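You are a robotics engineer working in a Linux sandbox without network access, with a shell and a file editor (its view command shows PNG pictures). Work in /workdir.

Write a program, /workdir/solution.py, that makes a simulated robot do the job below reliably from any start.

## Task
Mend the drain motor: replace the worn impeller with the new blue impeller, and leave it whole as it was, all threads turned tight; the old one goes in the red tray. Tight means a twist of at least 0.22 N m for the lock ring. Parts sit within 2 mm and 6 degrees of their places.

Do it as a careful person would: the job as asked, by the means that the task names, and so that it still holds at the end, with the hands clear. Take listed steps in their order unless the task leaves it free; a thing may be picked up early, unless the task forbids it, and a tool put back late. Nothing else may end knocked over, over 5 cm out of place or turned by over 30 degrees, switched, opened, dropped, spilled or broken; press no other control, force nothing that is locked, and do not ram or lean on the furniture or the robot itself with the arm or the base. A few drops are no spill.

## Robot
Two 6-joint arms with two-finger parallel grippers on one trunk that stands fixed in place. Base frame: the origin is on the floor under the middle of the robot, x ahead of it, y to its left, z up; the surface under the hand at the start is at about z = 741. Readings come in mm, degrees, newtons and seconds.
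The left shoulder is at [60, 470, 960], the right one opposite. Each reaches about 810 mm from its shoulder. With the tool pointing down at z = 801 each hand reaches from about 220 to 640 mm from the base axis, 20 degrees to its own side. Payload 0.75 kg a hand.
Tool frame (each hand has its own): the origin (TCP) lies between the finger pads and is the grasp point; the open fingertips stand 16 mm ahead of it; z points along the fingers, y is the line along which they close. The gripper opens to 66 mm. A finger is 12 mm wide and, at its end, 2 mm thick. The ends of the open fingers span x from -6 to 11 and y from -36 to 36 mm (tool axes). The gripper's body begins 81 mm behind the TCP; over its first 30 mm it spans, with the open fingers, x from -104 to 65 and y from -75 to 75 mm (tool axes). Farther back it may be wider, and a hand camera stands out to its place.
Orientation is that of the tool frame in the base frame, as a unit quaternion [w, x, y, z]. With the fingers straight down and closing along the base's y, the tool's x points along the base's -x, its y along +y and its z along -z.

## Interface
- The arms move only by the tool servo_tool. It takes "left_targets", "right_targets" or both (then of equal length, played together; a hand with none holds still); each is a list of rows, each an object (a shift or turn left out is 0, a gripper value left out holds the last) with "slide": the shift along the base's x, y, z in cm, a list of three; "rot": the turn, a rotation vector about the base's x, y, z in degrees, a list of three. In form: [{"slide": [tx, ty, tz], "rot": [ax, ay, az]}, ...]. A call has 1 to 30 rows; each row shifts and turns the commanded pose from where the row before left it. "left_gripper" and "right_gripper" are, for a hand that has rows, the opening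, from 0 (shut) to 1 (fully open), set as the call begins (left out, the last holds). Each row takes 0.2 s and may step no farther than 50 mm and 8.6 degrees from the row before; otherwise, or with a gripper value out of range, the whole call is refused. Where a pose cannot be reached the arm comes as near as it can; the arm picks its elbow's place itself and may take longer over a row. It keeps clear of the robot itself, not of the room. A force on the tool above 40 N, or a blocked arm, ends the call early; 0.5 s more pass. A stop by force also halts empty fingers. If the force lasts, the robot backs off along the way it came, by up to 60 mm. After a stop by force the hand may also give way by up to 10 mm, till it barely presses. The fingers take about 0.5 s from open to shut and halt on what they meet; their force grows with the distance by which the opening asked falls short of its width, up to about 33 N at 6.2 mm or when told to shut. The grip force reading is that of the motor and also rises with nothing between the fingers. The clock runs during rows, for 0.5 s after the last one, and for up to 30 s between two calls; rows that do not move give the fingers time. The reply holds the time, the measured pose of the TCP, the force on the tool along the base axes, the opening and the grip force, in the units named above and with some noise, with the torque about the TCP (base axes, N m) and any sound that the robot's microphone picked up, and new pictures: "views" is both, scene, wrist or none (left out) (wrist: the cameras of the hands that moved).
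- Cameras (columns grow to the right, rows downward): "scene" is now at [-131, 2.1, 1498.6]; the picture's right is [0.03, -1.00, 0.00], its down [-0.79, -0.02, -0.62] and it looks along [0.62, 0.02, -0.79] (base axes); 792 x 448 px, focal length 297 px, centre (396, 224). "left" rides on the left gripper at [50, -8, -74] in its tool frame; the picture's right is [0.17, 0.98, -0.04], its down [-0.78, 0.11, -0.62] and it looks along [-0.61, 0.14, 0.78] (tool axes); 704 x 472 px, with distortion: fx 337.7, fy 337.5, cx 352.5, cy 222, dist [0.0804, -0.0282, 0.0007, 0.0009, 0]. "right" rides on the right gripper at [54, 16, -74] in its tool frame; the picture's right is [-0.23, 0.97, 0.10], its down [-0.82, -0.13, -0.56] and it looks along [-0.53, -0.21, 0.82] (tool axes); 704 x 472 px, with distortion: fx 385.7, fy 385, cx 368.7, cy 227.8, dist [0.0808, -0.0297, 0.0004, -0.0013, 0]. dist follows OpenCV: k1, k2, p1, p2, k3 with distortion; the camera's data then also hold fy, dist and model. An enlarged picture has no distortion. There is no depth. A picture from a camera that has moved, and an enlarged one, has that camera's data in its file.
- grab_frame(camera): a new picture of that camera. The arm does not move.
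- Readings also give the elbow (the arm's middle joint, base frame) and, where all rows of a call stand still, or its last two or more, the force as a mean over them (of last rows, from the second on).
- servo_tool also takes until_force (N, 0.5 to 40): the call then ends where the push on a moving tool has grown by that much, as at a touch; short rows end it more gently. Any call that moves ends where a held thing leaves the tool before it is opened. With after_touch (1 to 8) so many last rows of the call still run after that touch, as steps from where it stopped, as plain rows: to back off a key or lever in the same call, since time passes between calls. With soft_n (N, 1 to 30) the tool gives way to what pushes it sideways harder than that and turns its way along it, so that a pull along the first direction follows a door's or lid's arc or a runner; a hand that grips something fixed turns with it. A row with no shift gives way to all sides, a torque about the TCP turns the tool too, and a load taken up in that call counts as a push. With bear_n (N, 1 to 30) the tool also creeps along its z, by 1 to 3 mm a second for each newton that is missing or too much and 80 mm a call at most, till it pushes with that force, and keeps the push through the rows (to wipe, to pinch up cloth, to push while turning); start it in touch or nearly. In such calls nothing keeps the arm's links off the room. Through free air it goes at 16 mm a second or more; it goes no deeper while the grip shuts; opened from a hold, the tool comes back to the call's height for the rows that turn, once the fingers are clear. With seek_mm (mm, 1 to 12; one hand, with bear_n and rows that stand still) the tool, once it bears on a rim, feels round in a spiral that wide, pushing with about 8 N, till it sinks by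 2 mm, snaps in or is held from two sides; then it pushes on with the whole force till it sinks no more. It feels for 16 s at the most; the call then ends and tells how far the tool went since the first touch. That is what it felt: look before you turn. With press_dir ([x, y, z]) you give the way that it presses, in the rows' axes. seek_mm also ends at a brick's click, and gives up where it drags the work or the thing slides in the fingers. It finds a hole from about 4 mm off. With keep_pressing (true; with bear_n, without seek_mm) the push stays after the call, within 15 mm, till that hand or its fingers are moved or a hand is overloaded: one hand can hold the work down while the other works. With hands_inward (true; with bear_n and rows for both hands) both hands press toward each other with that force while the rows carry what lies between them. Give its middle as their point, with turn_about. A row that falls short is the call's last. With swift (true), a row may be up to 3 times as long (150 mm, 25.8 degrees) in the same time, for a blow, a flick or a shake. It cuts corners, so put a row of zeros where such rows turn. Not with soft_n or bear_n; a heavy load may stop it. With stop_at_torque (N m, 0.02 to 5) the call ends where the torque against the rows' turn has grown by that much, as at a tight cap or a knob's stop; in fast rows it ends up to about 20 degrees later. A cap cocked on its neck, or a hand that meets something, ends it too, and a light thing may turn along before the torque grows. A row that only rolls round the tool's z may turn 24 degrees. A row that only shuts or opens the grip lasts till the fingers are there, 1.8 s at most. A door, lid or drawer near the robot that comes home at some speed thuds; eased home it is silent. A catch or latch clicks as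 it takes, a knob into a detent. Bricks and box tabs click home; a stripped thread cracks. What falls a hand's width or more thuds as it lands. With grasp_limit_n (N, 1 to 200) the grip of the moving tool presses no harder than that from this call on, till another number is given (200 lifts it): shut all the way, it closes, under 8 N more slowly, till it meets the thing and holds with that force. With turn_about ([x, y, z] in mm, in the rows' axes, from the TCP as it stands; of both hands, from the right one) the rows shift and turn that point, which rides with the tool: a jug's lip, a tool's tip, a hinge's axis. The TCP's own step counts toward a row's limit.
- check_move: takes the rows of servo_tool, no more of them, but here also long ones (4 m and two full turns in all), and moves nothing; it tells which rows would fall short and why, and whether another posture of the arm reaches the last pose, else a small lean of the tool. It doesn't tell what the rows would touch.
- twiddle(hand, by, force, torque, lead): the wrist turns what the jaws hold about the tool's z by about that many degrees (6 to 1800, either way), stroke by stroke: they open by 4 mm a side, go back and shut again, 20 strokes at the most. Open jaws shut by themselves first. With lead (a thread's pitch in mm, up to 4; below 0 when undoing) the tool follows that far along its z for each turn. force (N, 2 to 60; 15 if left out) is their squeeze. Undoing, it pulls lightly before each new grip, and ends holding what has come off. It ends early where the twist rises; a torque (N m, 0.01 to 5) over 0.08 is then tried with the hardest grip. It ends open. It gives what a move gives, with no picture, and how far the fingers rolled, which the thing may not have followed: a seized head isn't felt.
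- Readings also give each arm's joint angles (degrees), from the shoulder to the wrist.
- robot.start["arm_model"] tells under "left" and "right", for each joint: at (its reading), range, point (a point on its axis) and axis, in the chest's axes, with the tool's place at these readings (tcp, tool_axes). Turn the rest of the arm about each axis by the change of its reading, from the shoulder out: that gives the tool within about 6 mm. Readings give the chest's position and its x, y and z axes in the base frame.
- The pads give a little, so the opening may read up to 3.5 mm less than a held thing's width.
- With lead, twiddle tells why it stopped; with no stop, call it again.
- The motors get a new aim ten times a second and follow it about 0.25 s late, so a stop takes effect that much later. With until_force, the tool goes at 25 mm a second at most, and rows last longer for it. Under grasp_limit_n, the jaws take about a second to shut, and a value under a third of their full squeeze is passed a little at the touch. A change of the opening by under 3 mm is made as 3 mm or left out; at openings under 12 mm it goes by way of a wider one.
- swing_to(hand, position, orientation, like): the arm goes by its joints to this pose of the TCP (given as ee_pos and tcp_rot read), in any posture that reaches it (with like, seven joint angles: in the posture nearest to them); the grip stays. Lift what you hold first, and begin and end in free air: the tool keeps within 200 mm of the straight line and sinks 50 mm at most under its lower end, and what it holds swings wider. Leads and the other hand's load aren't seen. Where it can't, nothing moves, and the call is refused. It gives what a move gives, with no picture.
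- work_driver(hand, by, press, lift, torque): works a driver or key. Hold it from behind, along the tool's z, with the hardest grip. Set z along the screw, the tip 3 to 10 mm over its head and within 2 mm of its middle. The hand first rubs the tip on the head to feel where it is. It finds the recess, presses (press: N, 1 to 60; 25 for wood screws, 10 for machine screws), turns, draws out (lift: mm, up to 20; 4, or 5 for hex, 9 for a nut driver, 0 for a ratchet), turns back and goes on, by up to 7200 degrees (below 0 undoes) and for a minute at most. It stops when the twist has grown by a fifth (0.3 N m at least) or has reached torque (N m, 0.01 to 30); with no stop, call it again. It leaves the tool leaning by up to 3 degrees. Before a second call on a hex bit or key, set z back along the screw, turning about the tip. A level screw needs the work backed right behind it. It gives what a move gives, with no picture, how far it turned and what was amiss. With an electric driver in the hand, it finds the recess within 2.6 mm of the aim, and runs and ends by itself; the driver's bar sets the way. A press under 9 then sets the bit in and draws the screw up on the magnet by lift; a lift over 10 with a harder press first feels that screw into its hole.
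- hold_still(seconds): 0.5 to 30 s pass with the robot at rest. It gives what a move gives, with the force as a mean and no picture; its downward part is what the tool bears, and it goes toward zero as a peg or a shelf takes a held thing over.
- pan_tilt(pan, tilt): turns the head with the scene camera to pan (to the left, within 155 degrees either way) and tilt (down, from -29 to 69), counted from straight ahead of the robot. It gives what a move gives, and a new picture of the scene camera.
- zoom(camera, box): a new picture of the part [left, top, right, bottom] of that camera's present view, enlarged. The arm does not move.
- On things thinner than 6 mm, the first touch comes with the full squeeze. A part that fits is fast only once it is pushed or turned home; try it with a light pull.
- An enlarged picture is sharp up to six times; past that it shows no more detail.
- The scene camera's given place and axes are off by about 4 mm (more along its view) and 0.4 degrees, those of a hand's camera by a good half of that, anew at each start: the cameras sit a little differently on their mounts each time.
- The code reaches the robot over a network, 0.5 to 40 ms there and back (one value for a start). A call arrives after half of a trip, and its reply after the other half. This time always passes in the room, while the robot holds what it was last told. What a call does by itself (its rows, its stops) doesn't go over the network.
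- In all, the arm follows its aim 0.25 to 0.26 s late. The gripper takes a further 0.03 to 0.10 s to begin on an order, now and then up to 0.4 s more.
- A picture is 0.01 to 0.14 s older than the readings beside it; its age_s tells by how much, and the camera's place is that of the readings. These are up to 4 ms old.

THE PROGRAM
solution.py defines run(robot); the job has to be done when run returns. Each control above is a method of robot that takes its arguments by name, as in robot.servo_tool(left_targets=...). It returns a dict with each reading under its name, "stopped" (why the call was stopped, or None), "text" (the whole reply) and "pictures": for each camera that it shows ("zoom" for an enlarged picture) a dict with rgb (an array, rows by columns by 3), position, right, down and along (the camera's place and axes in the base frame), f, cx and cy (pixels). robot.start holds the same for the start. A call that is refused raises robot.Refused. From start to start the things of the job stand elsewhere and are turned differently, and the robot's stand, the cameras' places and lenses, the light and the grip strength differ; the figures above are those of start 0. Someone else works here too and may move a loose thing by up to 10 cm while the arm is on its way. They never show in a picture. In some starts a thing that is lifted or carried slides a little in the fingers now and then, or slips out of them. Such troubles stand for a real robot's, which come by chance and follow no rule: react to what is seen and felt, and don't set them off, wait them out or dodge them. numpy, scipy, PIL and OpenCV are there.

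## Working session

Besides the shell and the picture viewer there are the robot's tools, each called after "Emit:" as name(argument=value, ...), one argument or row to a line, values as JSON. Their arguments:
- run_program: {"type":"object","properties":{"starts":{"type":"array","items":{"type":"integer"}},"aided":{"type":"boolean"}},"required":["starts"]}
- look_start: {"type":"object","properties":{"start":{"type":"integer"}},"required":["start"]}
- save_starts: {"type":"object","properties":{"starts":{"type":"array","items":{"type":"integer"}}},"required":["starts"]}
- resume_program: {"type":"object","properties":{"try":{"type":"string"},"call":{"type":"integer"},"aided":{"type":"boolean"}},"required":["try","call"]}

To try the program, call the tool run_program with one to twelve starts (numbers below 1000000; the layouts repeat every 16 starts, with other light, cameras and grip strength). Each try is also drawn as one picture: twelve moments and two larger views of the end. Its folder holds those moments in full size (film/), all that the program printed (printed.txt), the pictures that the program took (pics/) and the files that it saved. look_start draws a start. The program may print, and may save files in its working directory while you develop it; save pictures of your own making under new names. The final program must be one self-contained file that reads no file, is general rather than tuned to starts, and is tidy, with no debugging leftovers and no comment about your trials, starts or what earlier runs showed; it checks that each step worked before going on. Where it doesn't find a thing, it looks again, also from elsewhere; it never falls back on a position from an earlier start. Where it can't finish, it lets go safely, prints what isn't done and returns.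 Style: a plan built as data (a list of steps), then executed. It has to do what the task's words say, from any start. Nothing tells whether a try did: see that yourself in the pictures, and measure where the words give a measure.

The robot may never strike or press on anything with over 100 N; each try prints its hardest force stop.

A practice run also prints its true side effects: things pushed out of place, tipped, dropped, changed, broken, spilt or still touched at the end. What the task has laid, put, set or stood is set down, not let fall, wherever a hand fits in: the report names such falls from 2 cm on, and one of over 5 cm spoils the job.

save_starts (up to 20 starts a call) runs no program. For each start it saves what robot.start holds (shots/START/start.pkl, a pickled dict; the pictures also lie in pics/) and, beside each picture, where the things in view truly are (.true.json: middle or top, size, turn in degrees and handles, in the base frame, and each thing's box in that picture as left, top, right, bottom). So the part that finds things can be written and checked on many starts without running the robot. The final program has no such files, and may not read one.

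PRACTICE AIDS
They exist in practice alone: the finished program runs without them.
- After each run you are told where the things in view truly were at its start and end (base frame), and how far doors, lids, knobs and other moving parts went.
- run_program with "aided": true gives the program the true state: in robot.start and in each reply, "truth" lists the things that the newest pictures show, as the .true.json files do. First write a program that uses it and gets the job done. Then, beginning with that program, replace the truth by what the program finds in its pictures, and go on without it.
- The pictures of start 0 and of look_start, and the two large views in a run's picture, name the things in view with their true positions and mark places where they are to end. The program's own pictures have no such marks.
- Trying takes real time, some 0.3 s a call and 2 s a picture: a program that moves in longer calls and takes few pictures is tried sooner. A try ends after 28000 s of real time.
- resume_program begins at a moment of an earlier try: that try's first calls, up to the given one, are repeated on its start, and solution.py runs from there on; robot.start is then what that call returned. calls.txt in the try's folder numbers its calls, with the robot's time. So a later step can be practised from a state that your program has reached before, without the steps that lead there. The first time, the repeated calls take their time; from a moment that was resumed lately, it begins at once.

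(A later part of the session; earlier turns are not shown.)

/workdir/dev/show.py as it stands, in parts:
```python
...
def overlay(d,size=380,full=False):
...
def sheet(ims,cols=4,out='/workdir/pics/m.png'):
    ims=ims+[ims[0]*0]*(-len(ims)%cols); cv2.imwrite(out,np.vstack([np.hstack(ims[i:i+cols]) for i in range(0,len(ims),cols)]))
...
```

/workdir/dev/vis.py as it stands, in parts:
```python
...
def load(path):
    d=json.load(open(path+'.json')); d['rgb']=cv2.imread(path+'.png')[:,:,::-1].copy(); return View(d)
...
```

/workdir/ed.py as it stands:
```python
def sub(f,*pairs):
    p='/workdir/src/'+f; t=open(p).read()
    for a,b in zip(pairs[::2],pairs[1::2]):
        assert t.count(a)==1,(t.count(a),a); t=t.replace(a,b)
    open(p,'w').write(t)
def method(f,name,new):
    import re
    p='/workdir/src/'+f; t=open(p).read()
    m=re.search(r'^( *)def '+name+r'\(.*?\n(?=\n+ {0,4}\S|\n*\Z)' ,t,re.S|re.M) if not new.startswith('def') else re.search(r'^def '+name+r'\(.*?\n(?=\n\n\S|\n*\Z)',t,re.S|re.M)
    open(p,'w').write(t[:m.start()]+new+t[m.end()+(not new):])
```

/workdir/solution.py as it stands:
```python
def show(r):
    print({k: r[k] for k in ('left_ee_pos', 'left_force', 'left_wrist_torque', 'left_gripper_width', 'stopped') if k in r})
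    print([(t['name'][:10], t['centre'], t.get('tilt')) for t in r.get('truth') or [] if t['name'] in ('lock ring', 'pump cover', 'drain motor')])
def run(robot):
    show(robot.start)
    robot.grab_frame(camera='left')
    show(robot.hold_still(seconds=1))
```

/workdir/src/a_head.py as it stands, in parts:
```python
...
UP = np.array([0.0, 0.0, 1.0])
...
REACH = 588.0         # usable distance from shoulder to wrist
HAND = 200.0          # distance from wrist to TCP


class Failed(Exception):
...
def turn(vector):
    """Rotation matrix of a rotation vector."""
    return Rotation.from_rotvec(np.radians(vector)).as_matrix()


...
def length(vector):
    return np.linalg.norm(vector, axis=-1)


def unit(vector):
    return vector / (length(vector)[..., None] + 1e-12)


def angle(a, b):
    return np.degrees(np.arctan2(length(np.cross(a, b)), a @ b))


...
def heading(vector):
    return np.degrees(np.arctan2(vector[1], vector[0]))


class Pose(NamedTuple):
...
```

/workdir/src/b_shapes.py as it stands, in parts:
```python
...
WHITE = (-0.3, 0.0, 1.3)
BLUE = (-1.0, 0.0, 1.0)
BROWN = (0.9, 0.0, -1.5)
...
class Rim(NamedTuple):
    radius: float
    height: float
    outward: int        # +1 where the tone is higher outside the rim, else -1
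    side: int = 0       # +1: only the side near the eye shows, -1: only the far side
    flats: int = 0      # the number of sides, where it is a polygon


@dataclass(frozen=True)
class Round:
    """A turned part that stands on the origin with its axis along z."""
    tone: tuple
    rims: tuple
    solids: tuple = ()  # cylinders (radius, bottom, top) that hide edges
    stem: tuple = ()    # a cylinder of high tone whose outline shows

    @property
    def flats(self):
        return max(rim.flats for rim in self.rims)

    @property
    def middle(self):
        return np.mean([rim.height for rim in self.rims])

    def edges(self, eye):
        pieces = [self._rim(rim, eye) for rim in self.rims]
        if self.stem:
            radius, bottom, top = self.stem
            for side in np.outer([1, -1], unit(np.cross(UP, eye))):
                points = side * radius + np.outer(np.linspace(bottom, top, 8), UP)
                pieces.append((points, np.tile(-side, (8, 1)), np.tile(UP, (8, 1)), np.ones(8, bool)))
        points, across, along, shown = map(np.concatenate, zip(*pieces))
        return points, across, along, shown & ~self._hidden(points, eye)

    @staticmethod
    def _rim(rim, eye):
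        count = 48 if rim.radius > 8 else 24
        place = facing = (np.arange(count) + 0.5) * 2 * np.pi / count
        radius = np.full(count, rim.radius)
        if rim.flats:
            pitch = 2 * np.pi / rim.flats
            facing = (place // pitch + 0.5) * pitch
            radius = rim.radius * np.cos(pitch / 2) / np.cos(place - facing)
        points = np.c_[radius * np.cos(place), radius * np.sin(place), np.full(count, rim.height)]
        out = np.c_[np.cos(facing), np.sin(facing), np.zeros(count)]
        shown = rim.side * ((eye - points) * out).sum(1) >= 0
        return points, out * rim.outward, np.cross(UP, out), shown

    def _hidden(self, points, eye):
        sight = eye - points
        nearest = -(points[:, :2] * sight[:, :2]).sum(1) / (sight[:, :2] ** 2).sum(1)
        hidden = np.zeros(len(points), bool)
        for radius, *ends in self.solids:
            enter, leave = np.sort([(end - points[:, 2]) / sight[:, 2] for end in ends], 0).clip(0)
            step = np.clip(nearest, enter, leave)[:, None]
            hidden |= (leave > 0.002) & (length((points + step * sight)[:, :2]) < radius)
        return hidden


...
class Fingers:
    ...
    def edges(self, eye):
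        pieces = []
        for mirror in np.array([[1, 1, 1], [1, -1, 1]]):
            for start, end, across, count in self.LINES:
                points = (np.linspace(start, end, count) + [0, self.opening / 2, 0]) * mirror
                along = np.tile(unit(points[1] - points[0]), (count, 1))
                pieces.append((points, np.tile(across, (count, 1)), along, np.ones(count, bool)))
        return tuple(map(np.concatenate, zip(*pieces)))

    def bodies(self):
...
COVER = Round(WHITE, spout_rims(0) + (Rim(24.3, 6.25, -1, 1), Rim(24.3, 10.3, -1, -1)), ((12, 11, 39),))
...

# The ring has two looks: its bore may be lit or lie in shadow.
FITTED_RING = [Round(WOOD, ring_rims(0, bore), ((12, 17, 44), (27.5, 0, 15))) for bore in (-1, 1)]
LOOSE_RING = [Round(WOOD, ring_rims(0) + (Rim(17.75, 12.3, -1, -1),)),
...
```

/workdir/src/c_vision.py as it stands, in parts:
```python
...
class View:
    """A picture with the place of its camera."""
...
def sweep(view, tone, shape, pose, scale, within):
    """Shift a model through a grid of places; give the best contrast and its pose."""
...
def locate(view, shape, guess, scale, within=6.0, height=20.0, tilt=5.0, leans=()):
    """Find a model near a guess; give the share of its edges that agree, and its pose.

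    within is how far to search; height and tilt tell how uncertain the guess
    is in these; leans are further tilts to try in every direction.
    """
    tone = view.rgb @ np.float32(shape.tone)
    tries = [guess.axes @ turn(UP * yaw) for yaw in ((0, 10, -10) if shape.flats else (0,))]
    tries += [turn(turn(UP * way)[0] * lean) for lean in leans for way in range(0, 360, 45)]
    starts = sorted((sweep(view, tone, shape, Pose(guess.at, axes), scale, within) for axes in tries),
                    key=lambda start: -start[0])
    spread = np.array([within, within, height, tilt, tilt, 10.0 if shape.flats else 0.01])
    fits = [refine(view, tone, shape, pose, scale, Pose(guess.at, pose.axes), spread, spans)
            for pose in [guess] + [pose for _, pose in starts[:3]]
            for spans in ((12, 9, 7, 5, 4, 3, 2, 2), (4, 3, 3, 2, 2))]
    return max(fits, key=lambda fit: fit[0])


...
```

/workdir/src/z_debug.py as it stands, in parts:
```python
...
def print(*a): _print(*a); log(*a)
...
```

```bash
cd /workdir && cp -r src dev/src_v1 && python3 - <<'EOF'
import pickle,glob
f=sorted(glob.glob('/workdir/shots/*/start.pkl'))[0]
m=pickle.load(open(f,'rb'))['arm_model']['left']; print(m['range'],m['at'])
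EOF
cat > /tmp/e8.py <<'EOF'
from ed import *
sub('b_shapes.py',
'''        if self.stem:
            radius, bottom, top = self.stem
            for side in np.outer([1, -1], unit(np.cross(UP, eye))):
                points = side * radius + np.outer(np.linspace(bottom, top, 8), UP)
                pieces.append((points, np.tile(-side, (8, 1)), np.tile(UP, (8, 1)), np.ones(8, bool)))
        points, across, along, shown = map(np.concatenate, zip(*pieces))
        return points, across, along, shown & ~self._hidden(points, eye)

    @staticmethod
    def _rim(rim, eye):
        count = 48 if rim.radius > 8 else 24
        place = facing = (np.arange(count) + 0.5) * 2 * np.pi / count
        radius = np.full(count, rim.radius)
        if rim.flats:
            pitch = 2 * np.pi / rim.flats
            facing = (place // pitch + 0.5) * pitch
            radius = rim.radius * np.cos(pitch / 2) / np.cos(place - facing)
        points = np.c_[radius * np.cos(place), radius * np.sin(place), np.full(count, rim.height)]
        out = np.c_[np.cos(facing), np.sin(facing), np.zeros(count)]
        shown = rim.side * ((eye - points) * out).sum(1) >= 0
        return points, out * rim.outward, np.cross(UP, out), shown

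    def _hidden(self, points, eye):
        sight = eye - points
        nearest = -(points[:, :2] * sight[:, :2]).sum(1) / (sight[:, :2] ** 2).sum(1)
        hidden = np.zeros(len(points), bool)
        for radius, *ends in self.solids:
            enter, leave = np.sort([(end - points[:, 2]) / sight[:, 2] for end in ends], 0).clip(0)
            step = np.clip(nearest, enter, leave)[:, None]
            hidden |= (leave > 0.002) & (length((points + step * sight)[:, :2]) < radius)
        return hidden
''','''        points, across, along, shown = joined(pieces + (flanks(*self.stem, eye) if self.stem else []))
        return points, across, along, shown & ~crosses(points, eye, self.solids, 0)


@dataclass(frozen=True)
class Silhouette:
    """The outline of a stack of cylinders (radius, bottom, top), seen from any side."""
    tone: tuple
    solids: tuple
    flats = 0
    middle = 17.0

    def edges(self, eye):
        pieces = []
        for radius, bottom, top in self.solids:
            pieces += flanks(radius, bottom + 1, top - 1, eye)
            for height in bottom, top:
                points, _, along, shown = Rim(radius, height, -1).edge(eye)
                pieces.append((points, unit(UP * (bottom + top) / 2 - points), along, shown))
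        points, across, along, _ = joined(pieces)
        return points, across, along, ~crosses(points, eye, np.add(self.solids, [-0.2, 0.2, -0.2]), -1)
''',
"[self._rim(rim, eye) for rim in self.rims]","[rim.edge(eye) for rim in self.rims]",
'''    flats: int = 0      # the number of sides, where it is a polygon
''','''    flats: int = 0      # the number of sides, where it is a polygon

    def edge(self, eye):
        count = 48 if self.radius > 8 else 24
        place = facing = (np.arange(count) + 0.5) * 2 * np.pi / count
        radius = np.full(count, self.radius)
        if self.flats:
            pitch = 2 * np.pi / self.flats
            facing = (place // pitch + 0.5) * pitch
            radius = self.radius * np.cos(pitch / 2) / np.cos(place - facing)
        points = np.c_[radius * np.cos(place), radius * np.sin(place), np.full(count, self.height)]
        out = np.c_[np.cos(facing), np.sin(facing), np.zeros(count)]
        shown = self.side * ((eye - points) * out).sum(1) >= 0
        return points, out * self.outward, np.cross(UP, out), shown


def line(start, end, across, count):
    points = np.linspace(start, end, count)
    along = unit(np.subtract(end, start))
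    return points, np.tile(across, (count, 1)), np.tile(along, (count, 1)), np.ones(count, bool)


def flanks(radius, bottom, top, eye):
    """The two straight edges of an upright cylinder."""
    return [line(side * radius + UP * bottom, side * radius + UP * top, -side, int((top - bottom) / 1.5))
            for side in np.outer([1, -1], unit(np.cross(UP, eye)))]


def joined(pieces):
    return tuple(map(np.concatenate, zip(*pieces)))


def crosses(points, eye, solids, start):
    """Which lines of sight pass through a cylinder, from start (0 at the point, 1 at the eye) on."""
    sight = eye - points
    nearest = -(points[:, :2] * sight[:, :2]).sum(1) / (sight[:, :2] ** 2).sum(1)
    crossed = np.zeros(len(points), bool)
    for radius, *ends in solids:
        enter, leave = np.sort([(end - points[:, 2]) / sight[:, 2] for end in ends], 0).clip(start)
        step = np.clip(nearest, enter, leave)[:, None]
        crossed |= (leave > start + 0.002) & (length((points + step * sight)[:, :2]) < radius)
    return crossed
''',
'''        pieces = []
        for mirror in np.array([[1, 1, 1], [1, -1, 1]]):
            for start, end, across, count in self.LINES:
                points = (np.linspace(start, end, count) + [0, self.opening / 2, 0]) * mirror
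                along = np.tile(unit(points[1] - points[0]), (count, 1))
                pieces.append((points, np.tile(across, (count, 1)), along, np.ones(count, bool)))
        return tuple(map(np.concatenate, zip(*pieces)))
''','''        return joined(line(*np.add([start, end], [0, self.opening / 2, 0]) * [1, side, 1], across, count)
                      for side in (1, -1) for start, end, across, count in self.LINES)
''',
'''
# The ring has two looks''','''
IMPELLER_SOLIDS = (18.5, 0, 2), (16.5, 2, 11.5), (6.45, 11.5, 33)
FALLEN_COVER = Silhouette(WHITE, ((20, 0, 6.25), (24.3, 6.25, 10.3), (11.8, 10.3, 42)))
FALLEN_NEW_IMPELLER = Silhouette(BLUE, IMPELLER_SOLIDS)
FALLEN_WORN_IMPELLER = Silhouette(BROWN, IMPELLER_SOLIDS)

# The ring has two looks''')
sub('c_vision.py',
'''    tries += [turn(turn(UP * way)[0] * lean) for lean in leans for way in range(0, 360, 45)]
    starts = sorted((sweep(view, tone, shape, Pose(guess.at, axes), scale, within) for axes in tries),
                    key=lambda start: -start[0])
''','''    tries += [turn(turn(UP * way)[0] * lean) for lean in leans for way in range(0, 360, 45 if lean < FALLEN else 15)]
    pivot = UP * shape.middle * scale

    def turned(axes):
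        return Pose(guess.place(pivot), axes) @ Pose(-pivot)

    starts = sorted((sweep(view, tone, shape, turned(axes), scale, within) for axes in tries),
                    key=lambda start: -start[0])
''',"Pose(guess.at, pose.axes), spread, spans)","turned(pose.axes), spread, spans)")
sub('a_head.py',"""HAND = 200.0          # distance from wrist to TCP
""","""HAND = 200.0          # distance from wrist to TCP
FALLEN = 42.0         # the lean beyond which a part does not right itself
""")
EOF
PYTHONPATH=. python3 /tmp/e8.py && cat > dev/ly.py <<'EOF'
import sys,json,time; sys.path.insert(0,'/workdir/dev')
from show import *
ims=[]
for n in (201,211,236,245):
    f=f'/workdir/runs/044_start103/pics/{n}_left.png'
    p=json.load(open(f[:-3]+'json')); p['rgb']=cv2.imread(f)[...,::-1]; v=View(p); v.raw=p['rgb']
    g=Pose(np.array([470.,210,753])); t=time.time()
    q0,_=locate(v,COVER,g,.975,within=35,leans=(25,)); t1=time.time()
    q,pose=locate(v,FALLEN_COVER,g,.975,within=35,leans=(55,90,112),tilt=12)
    print(round(q0,2),round(q,2),pose.place(UP*20),angle(pose.axis,UP),heading(pose.axis),t1-t,time.time()-t1)
    ims.append(overlay(dict(view=v,shape=FALLEN_COVER,pose=pose,scale=.975,f=f,q=q),300))
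sheet(ims)
EOF
python3 dev/ly.py
```

```text
[[-175.0, 175.0], [-104.0, 70.0], [0.0, 0.0], [2.0, 178.0], [-175.0, 175.0], [-105.0, 126.0], [-175.0, 175.0]] [41.51, 11.12, 0.01, 80.53, 0.12, 89.71, 41.21]
0.26 0.59 [461.66 202.9  769.19] 112.0826388688308 157.59571847911084 0.9736583232879639 6.434743404388428
0.19 0.41 [461.77 201.37 768.66] 113.79404792969282 157.0636738218732 0.9042022228240967 6.042144060134888
0.13 0.23 [465.15 198.07 759.33] 50.54186210697118 -105.55541791274192 0.8820562362670898 6.954118013381958
0.18 0.39 [461.56 201.11 770.05] 115.31359897438998 157.6865568773235 0.9428186416625977 6.336454153060913
```

View /workdir/pics/m.png

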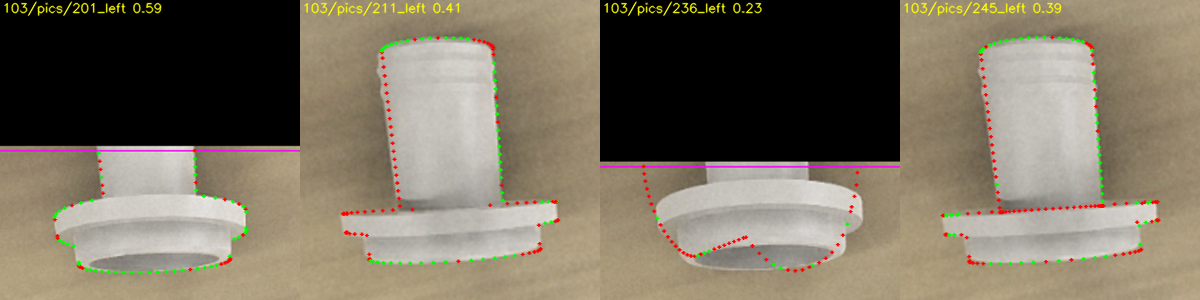

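```bash
cd /workdir && wc -l src/*.py && cat mk.sh && cat src/a_head.py src/b_shapes.py
```

```text
   88 src/a_head.py
  155 src/b_shapes.py
  207 src/c_vision.py
  239 src/d_arm.py
  604 src/e_job.py
   57 src/z_debug.py
 1350 total
#!/bin/bash
# mk.sh [final]
cd /workdir
if [ "$1" = final ]; then cat src/[a-y]_*.py | grep -v "^ *log(" > solution.py; else cat src/[a-z]_*.py > solution.py; fi
python3 -m py_compile solution.py
"""Replace the worn impeller of the drain motor with the new blue one.

The scene camera finds the things roughly. The hand cameras then measure each
part against an edge model, and the arms close in on what is measured.
Lengths are in mm, angles in degrees, and the frame is the robot's base.
"""
from contextlib import suppress
from dataclasses import dataclass, replace
from typing import Callable, NamedTuple

import cv2
import numpy as np
from scipy import ndimage
from scipy.optimize import least_squares
from scipy.spatial.transform import Rotation

UP = np.array([0.0, 0.0, 1.0])
TOOL_DOWN = np.diag([-1.0, 1.0, -1.0])
WIDE = 66.0           # full opening of a gripper
BENCH = 750.0         # first guess of the work height, until it is measured
REACH = 588.0         # usable distance from shoulder to wrist
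HAND = 200.0          # distance from wrist to TCP
FALLEN = 42.0         # the lean beyond which a part does not right itself


class Failed(Exception):
    """A step did not have the effect that it should have."""


# ---------------------------------------------------------------- geometry

def turn(vector):
    """Rotation matrix of a rotation vector."""
    return Rotation.from_rotvec(np.radians(vector)).as_matrix()


def turn_of(matrix):
    """Rotation vector of a rotation matrix."""
    return np.degrees(Rotation.from_matrix(matrix).as_rotvec())


def frame(axes):
    """Rotation matrix nearest to three given axes."""
    return Rotation.from_matrix(np.transpose(axes)).as_matrix()


def length(vector):
    return np.linalg.norm(vector, axis=-1)


def unit(vector):
    return vector / (length(vector)[..., None] + 1e-12)


def angle(a, b):
    return np.degrees(np.arctan2(length(np.cross(a, b)), a @ b))


def align(a, b):
    """The smallest rotation that takes direction a to direction b."""
    return turn(unit(np.cross(a, b)) * angle(a, b))


def heading(vector):
    return np.degrees(np.arctan2(vector[1], vector[0]))


class Pose(NamedTuple):
    at: np.ndarray
    axes: np.ndarray = np.eye(3)

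    @property
    def axis(self):
        return self.axes[:, 2]

    def __matmul__(self, other):
        return Pose(self.at + self.axes @ other.at, self.axes @ other.axes)

    def inverse(self):
        return Pose(-self.at @ self.axes, self.axes.T)

    def place(self, points):
        return self.at + np.asarray(points, float) @ self.axes.T

    def shifted(self, by):
        return Pose(self.at + by, self.axes)


# ------------------------------------------------------------- edge models
# A model gives points on its edges, a direction at each that crosses the edge
# toward the higher tone, and which of the points the eye can see. A tone is a
# weighting of red, green and blue. Sizes are nominal: the scale is measured.

LIGHT = (0.33, 0.33, 0.33)
DARK = (-0.33, -0.33, -0.33)
WHITE = (-0.3, 0.0, 1.3)
BLUE = (-1.0, 0.0, 1.0)
BROWN = (0.9, 0.0, -1.5)
WOOD = (1.2, 0.4, -0.4)


class Rim(NamedTuple):
    radius: float
    height: float
    outward: int        # +1 where the tone is higher outside the rim, else -1
    side: int = 0       # +1: only the side near the eye shows, -1: only the far side
    flats: int = 0      # the number of sides, where it is a polygon

    def edge(self, eye):
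        count = 48 if self.radius > 8 else 24
        place = facing = (np.arange(count) + 0.5) * 2 * np.pi / count
        radius = np.full(count, self.radius)
        if self.flats:
            pitch = 2 * np.pi / self.flats
            facing = (place // pitch + 0.5) * pitch
            radius = self.radius * np.cos(pitch / 2) / np.cos(place - facing)
        points = np.c_[radius * np.cos(place), radius * np.sin(place), np.full(count, self.height)]
        out = np.c_[np.cos(facing), np.sin(facing), np.zeros(count)]
        shown = self.side * ((eye - points) * out).sum(1) >= 0
        return points, out * self.outward, np.cross(UP, out), shown


def line(start, end, across, count):
    points = np.linspace(start, end, count)
    along = unit(np.subtract(end, start))
    return points, np.tile(across, (count, 1)), np.tile(along, (count, 1)), np.ones(count, bool)


def flanks(radius, bottom, top, eye):
    """The two straight edges of an upright cylinder."""
    return [line(side * radius + UP * bottom, side * radius + UP * top, -side, int((top - bottom) / 1.5))
            for side in np.outer([1, -1], unit(np.cross(UP, eye)))]


def joined(pieces):
    return tuple(map(np.concatenate, zip(*pieces)))


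def crosses(points, eye, solids, start):
    """Which lines of sight pass through a cylinder, from start (0 at the point, 1 at the eye) on."""
    sight = eye - points
    nearest = -(points[:, :2] * sight[:, :2]).sum(1) / (sight[:, :2] ** 2).sum(1)
    crossed = np.zeros(len(points), bool)
    for radius, *ends in solids:
        enter, leave = np.sort([(end - points[:, 2]) / sight[:, 2] for end in ends], 0).clip(start)
        step = np.clip(nearest, enter, leave)[:, None]
        crossed |= (leave > start + 0.002) & (length((points + step * sight)[:, :2]) < radius)
    return crossed


@dataclass(frozen=True)
class Round:
    """A turned part that stands on the origin with its axis along z."""
    tone: tuple
    rims: tuple
    solids: tuple = ()  # cylinders (radius, bottom, top) that hide edges
    stem: tuple = ()    # a cylinder of high tone whose outline shows

    @property
    def flats(self):
        return max(rim.flats for rim in self.rims)

    @property
    def middle(self):
        return np.mean([rim.height for rim in self.rims])

    def edges(self, eye):
        pieces = [rim.edge(eye) for rim in self.rims]
        points, across, along, shown = joined(pieces + (flanks(*self.stem, eye) if self.stem else []))
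        return points, across, along, shown & ~crosses(points, eye, self.solids, 0)


@dataclass(frozen=True)
class Silhouette:
    """The outline of a stack of cylinders (radius, bottom, top), seen from any side."""
    tone: tuple
    solids: tuple
    flats = 0
    middle = 17.0

    def edges(self, eye):
        pieces = []
        for radius, bottom, top in self.solids:
            pieces += flanks(radius, bottom + 1, top - 1, eye)
            for height in bottom, top:
                points, _, along, shown = Rim(radius, height, -1).edge(eye)
                pieces.append((points, unit(UP * (bottom + top) / 2 - points), along, shown))
        points, across, along, _ = joined(pieces)
        return points, across, along, ~crosses(points, eye, np.add(self.solids, [-0.2, 0.2, -0.2]), -1)


@dataclass(frozen=True)
class Fingers:
    """The two fingers in the tool frame, as the hand's camera sees them."""
    opening: float
    tone = LIGHT
    flats = middle = 0
    LINES = (((-13.17, 3.51, -20), (-1.31, 0.23, 13), (-1, 0, 0), 14),
             ((0.5, -0.12, 16.47), (7, -0.12, 16.44), (0, 0, 1), 10),
             ((10.48, 3.33, 13), (15.49, 14.4, -12), (1, 0, 0), 14))
    CORNERS = ((-1.5, 0, 16.5), (9.5, 0, 16.5), (10, 2.5, 16), (-27, 7.5, -60),
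               (-27, 36, -60), (22, 29, -45), (22, 5, -45))

    def edges(self, eye):
        return joined(line(*np.add([start, end], [0, self.opening / 2, 0]) * [1, side, 1], across, count)
                      for side in (1, -1) for start, end, across, count in self.LINES)

    def bodies(self):
        corners = np.add(self.CORNERS, [0, self.opening / 2, 0])
        return corners, corners * [1, -1, 1]


def ring_rims(base, bore=-1):
    return (Rim(17.75, base + 17.2, bore, 1), Rim(27.7, base + 17.2, 1, 1, 12),
            Rim(29.2, base + 15.6, 1, -1, 12), Rim(29.2, base + 0.6, 1, 1, 12))


def spout_rims(base):
    return Rim(8.77, base + 42, 1), Rim(12.05, base + 40.63, -1, -1)


HOUSING_RIMS = Rim(20.57, 68.75, 1, 1), Rim(24.45, 69.3, 1, -1)
IMPELLER_RIMS = (Rim(18.5, 0.3, -1, 1), Rim(18.5, 2.0, -1, -1)) + 2 * (Rim(6.45, 32.9, -1, -1),)

WHOLE_MOTOR = Round(LIGHT, ring_rims(62) + spout_rims(64), ((12, 79, 103), (27.5, 62, 77)))
COVERED_MOTOR = Round(WHITE, spout_rims(64))
OPEN_MOTOR = Round(LIGHT, HOUSING_RIMS + (Rim(6.45, 84.9, -1, -1),), ((6, 52, 84),), (6.5, 72, 84))
BARE_MOTOR = Round(LIGHT, HOUSING_RIMS + (Rim(3.0, 71.3, -1),))
COVER = Round(WHITE, spout_rims(0) + (Rim(24.3, 6.25, -1, 1), Rim(24.3, 10.3, -1, -1)), ((12, 11, 39),))
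NEW_IMPELLER = Round(BLUE, IMPELLER_RIMS, ((6, 2, 32),), (6.5, 20, 32))
WORN_IMPELLER = Round(BROWN, IMPELLER_RIMS, ((6, 2, 32),), (6.5, 20, 32))

IMPELLER_SOLIDS = (18.5, 0, 2), (16.5, 2, 11.5), (6.45, 11.5, 33)
FALLEN_COVER = Silhouette(WHITE, ((20, 0, 6.25), (24.3, 6.25, 10.3), (11.8, 10.3, 42)))
FALLEN_NEW_IMPELLER = Silhouette(BLUE, IMPELLER_SOLIDS)
FALLEN_WORN_IMPELLER = Silhouette(BROWN, IMPELLER_SOLIDS)

# The ring has two looks: its bore may be lit or lie in shadow.
FITTED_RING = [Round(WOOD, ring_rims(0, bore), ((12, 17, 44), (27.5, 0, 15))) for bore in (-1, 1)]
LOOSE_RING = [Round(WOOD, ring_rims(0) + (Rim(17.75, 12.3, -1, -1),)),
              Round(LIGHT, ring_rims(0, 1) + (Rim(17.75, 17.2, 1, -1),))]
```

```bash
cd /workdir && cat src/c_vision.py
```

```text
# ------------------------------------------------------------------ vision

def is_red(red, green, blue):
    return (red * blue > 1.6 * green ** 2) & (red > 1.6 * blue)


def is_blue(red, green, blue):
    return (blue > 1.35 * red) & (green > red)


class View:
    """A picture with the place of its camera."""

    def __init__(self, picture):
        axes = frame([picture["right"], picture["down"], picture["along"]])
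        self.camera = Pose(np.array(picture["position"], float), axes)
        self.focal = np.array([picture["f"], picture.get("fy", picture["f"])])
        self.centre = np.array([picture["cx"], picture["cy"]], float)
        self.distortion = np.array(picture.get("dist", np.zeros(5)), float)
        self.rgb = cv2.GaussianBlur(np.asarray(picture["rgb"], np.float32), (0, 0), 0.8)
        self.clear = np.pad(np.ones(np.subtract(self.rgb.shape[:2], 6), np.uint8), 3)

    def project(self, points):
        local = (np.asarray(points, float) - self.camera.at) @ self.camera.axes
        depth = np.maximum(local[..., 2], 1.0)
        x, y = local[..., 0] / depth, local[..., 1] / depth
        k1, k2, p1, p2, k3 = self.distortion
        r = np.minimum(x * x + y * y, 2.0)
        gain = 1 + r * (k1 + r * (k2 + r * k3))
        bent = [x * gain + 2 * p1 * x * y + p2 * (r + 2 * x * x),
                y * gain + 2 * p2 * x * y + p1 * (r + 2 * y * y)]
        return np.stack(bent, -1) * self.focal + self.centre

    def pixel_size(self, point):
        return length(point - self.camera.at) / self.focal[0]

    def block(self, points):
        """Leave out of all measurements what lies behind a convex body."""
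        hull = cv2.convexHull(self.project(points).clip(-4000, 4000).astype(np.int32))
        cv2.fillConvexPoly(self.clear, hull, 0)
        cv2.polylines(self.clear, [hull], True, 0, 6)

    def share(self, is_coloured, points):
        """The share of the visible points at which the picture has a colour."""
        pixels = self.project(points)
        clear = sample(self.clear, pixels, 0) > 0
        return np.sum(clear & is_coloured(*(sample(self.rgb[..., k], pixels) for k in range(3)))) / max(clear.sum(), 1)

    def outline(self, shape, pose, scale):
        """A model's visible edge points, and their normals in the picture."""
        points, across, along, shown = shape.edges(pose.inverse().place(self.camera.at) / scale)
        points = pose.place(points[shown] * scale)
        pixels = self.project(points)
        across, along = (self.project(points + 0.1 * way[shown] @ pose.axes.T) - pixels for way in (across, along))
        normals = unit(along[:, ::-1] * [-1, 1])
        return points, normals * np.sign((normals * across).sum(1))[:, None]


def sample(image, pixels, order=1):
    return ndimage.map_coordinates(image, [pixels[..., 1], pixels[..., 0]], order=order, mode="nearest")


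def sweep(view, tone, shape, pose, scale, within):
    """Shift a model through a grid of places; give the best contrast and its pose."""
    points, normals = view.outline(shape, pose, scale)
    sight = points.mean(0) - view.camera.at
    step = max(2.0, within / 20 / view.pixel_size(points.mean(0)))
    side = np.arange(-within, within + 0.1, step * view.pixel_size(points.mean(0)))
    deep = np.linspace(-1, 1, 7 if within > 6 else 3) * min(within, 18) * 0.8
    grid = np.stack(np.meshgrid(side, side, deep), -1).reshape(-1, 3) @ align(UP, unit(-sight)).T
    points, normals = points[::2], normals[::2] * (step + 0.5)
    pixels = view.project(points + grid[:, None])
    contrast = sample(tone, pixels + normals, 0) - sample(tone, pixels - normals, 0)
    score = (np.tanh(contrast / 20) * sample(view.clear, pixels, 0)).mean(1)
    return score.max(), pose.shifted(grid[score.argmax()])


def nearest_edges(view, tone, points, normals, span):
    """The rising edge near each point along its normal, its strength, and whether it is in view."""
    pixels = view.project(points)
    steps = np.arange(-span - 1, span + 1.01, 0.5)
    profile = sample(tone, pixels[:, None] + steps[:, None] * normals[:, None])
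    rise, steps = profile[:, 2:] - profile[:, :-2], steps[1:-1]
    best = (rise * np.exp(-0.8 * (steps / span) ** 2)).argmax(1).clip(1, len(steps) - 2)
    before, peak, after = (rise[np.arange(len(best)), best + k] for k in (-1, 0, 1))
    offset = steps[best] + np.clip((before - after) / np.minimum(before - 2 * peak + after, -1e-6), -1, 1) / 4
    clear = sample(view.clear, pixels, 0) > 0
    strength = np.clip((peak - 1.5) / 7, 0, 1) * (clear & (peak >= before) & (peak >= after))
    return pixels + offset[:, None] * normals, strength, clear


def refine(view, tone, shape, pose, scale, prior, spread, spans):
    """Fit a model's edges to the picture's; give the share that agree and the pose."""
    pivot = Pose(UP * shape.middle * scale)
    for span in spans:
        points, normals = view.outline(shape, pose, scale)
        edges, strength, clear = nearest_edges(view, tone, points, normals, span)
        centre = (pose @ pivot).at

        def misfit(change):
            moved = centre + change[:3] + (points - centre) @ turn(change[3:]).T
            return ((view.project(moved) - edges) * normals).sum(1)

        start = misfit(np.zeros(6))
        slope = np.array([(misfit(nudge * 1e-3) - start) * 1e3 for nudge in np.diag(spread)]).T
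        drift = np.r_[centre - (prior @ pivot).at, turn_of(align(prior.axis, pose.axis))] / spread
        change = np.zeros(6)
        for width in np.array([2, 1, 0.7, 0.5, 0.4, 0.4]) * span:
            weight = 4 * strength / (1 + ((start + slope @ change) / width) ** 2) ** 2
            change = np.linalg.solve(slope.T * weight @ slope + np.eye(6), -slope.T @ (weight * start) - drift)
        pose = Pose(centre + (change * spread)[:3], turn((change * spread)[3:]) @ pose.axes) @ pivot.inverse()
    return (np.sqrt(strength) * np.exp(-0.7 * (start + slope @ change) ** 2)).sum() / max(clear.sum(), 30), pose


def locate(view, shape, guess, scale, within=6.0, height=20.0, tilt=5.0, leans=()):
    """Find a model near a guess; give the share of its edges that agree, and its pose.

    within is how far to search; height and tilt tell how uncertain the guess
    is in these; leans are further tilts to try in every direction.
    """
    tone = view.rgb @ np.float32(shape.tone)
    tries = [guess.axes @ turn(UP * yaw) for yaw in ((0, 10, -10) if shape.flats else (0,))]
    tries += [turn(turn(UP * way)[0] * lean) for lean in leans for way in range(0, 360, 45 if lean < FALLEN else 15)]
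    pivot = UP * shape.middle * scale

    def turned(axes):
        return Pose(guess.place(pivot), axes) @ Pose(-pivot)

    starts = sorted((sweep(view, tone, shape, turned(axes), scale, within) for axes in tries),
                    key=lambda start: -start[0])
    spread = np.array([within, within, height, tilt, tilt, 10.0 if shape.flats else 0.01])
    fits = [refine(view, tone, shape, pose, scale, turned(pose.axes), spread, spans)
            for pose in [guess] + [pose for _, pose in starts[:3]]
            for spans in ((12, 9, 7, 5, 4, 3, 2, 2), (4, 3, 3, 2, 2))]
    return max(fits, key=lambda fit: fit[0])


def largest(mask):
    """The largest solid piece of a mask."""
    labels, _ = ndimage.label(ndimage.binary_opening(mask, iterations=2))
    return labels == 1 + np.bincount(labels.ravel(), minlength=2)[1:].argmax()


def hull_of(mask):
    hull = mask.astype(np.uint8)
    if mask.any():
        cv2.fillConvexPoly(hull, cv2.convexHull(cv2.findNonZero(hull)), 1)
    return hull > 0


class Survey:
    """The bench as a map from above, made from one picture of the scene camera."""
    CELL = 2.0
    AREA = (200.0, 740.0), (-480.0, 520.0)

    def __init__(self, view, level):
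        self.view, self.level = view, level
        self.grid = np.stack(np.meshgrid(*(np.arange(*span, self.CELL) for span in self.AREA), [level],
                                         indexing="ij"), -1)[:, :, 0]

    def colours(self, height):
        pixels = self.view.project(self.grid + UP * height)
        return np.array([sample(self.view.rgb[..., k], pixels) for k in range(3)]) + 8

    def blur(self, image, radius):
        return cv2.GaussianBlur(image.astype(np.float32), (0, 0), radius / self.CELL)

    def peaks(self, score, least):
        """The places of the highest peaks of a score, best first."""
        tops = (score == ndimage.maximum_filter(score, 25)) & (score > least)
        return list(self.grid[tops][np.argsort(-score[tops])][:6])

    def trays(self):
        """The middles of the red things that have the size of the tray."""
        red, green, blue = self.colours(14)
        redness = np.log(red / np.maximum(green, blue))
        found = []
        for place in self.peaks(self.blur(redness, 20) - self.blur(redness, 70), 0.15):
            near = length(self.grid - place)
            cells = self.grid[hull_of(largest((redness > 0.65 * np.percentile(redness[near < 50], 70)) & (near < 120)))]
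            if 7000 < len(cells) * self.CELL ** 2 < 16000 and length(cells - cells.mean(0)).max() < 88:
                found.append(cells.mean(0))
        return found

    def board(self, tray):
        """Masks of the bare wood of the board that the tray stands on, and of the whole board."""
        colours = np.log(self.colours(0))
        around = colours[:, np.abs(length(self.grid - tray) - 88) < 10]
        wood = np.median(around[:, around[1] > np.median(around[1])], 1)
        smooth = ndimage.morphological_gradient(colours[1], 3) < 0.16
        for _ in range(2):
            off = colours - wood[:, None, None]
            alike = smooth & (np.abs(off[1]) < 0.32) & (np.abs(off - off[1]).max(0) < 0.13)
            bare = largest(alike)
            wood = np.median(colours[:, bare], 1)
        return ndimage.binary_closing(bare, iterations=3), hull_of(bare)

    def blue_spots(self, region):
        return self.peaks(self.blur(is_blue(*self.colours(12)), 10) * region, 0.4)

    def spots(self, tone, height, radius, region, before=None):
        """Places in a region where a thing of that size and tone stands out, or has come since an earlier view."""
        colours = self.colours(height) - (Survey(before, self.level).colours(height) if before else 0)
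        image = np.tensordot(tone, colours, 1)
        return self.peaks((self.blur(image, radius * 0.6) - self.blur(image, radius * 2)) * region, 6)
```

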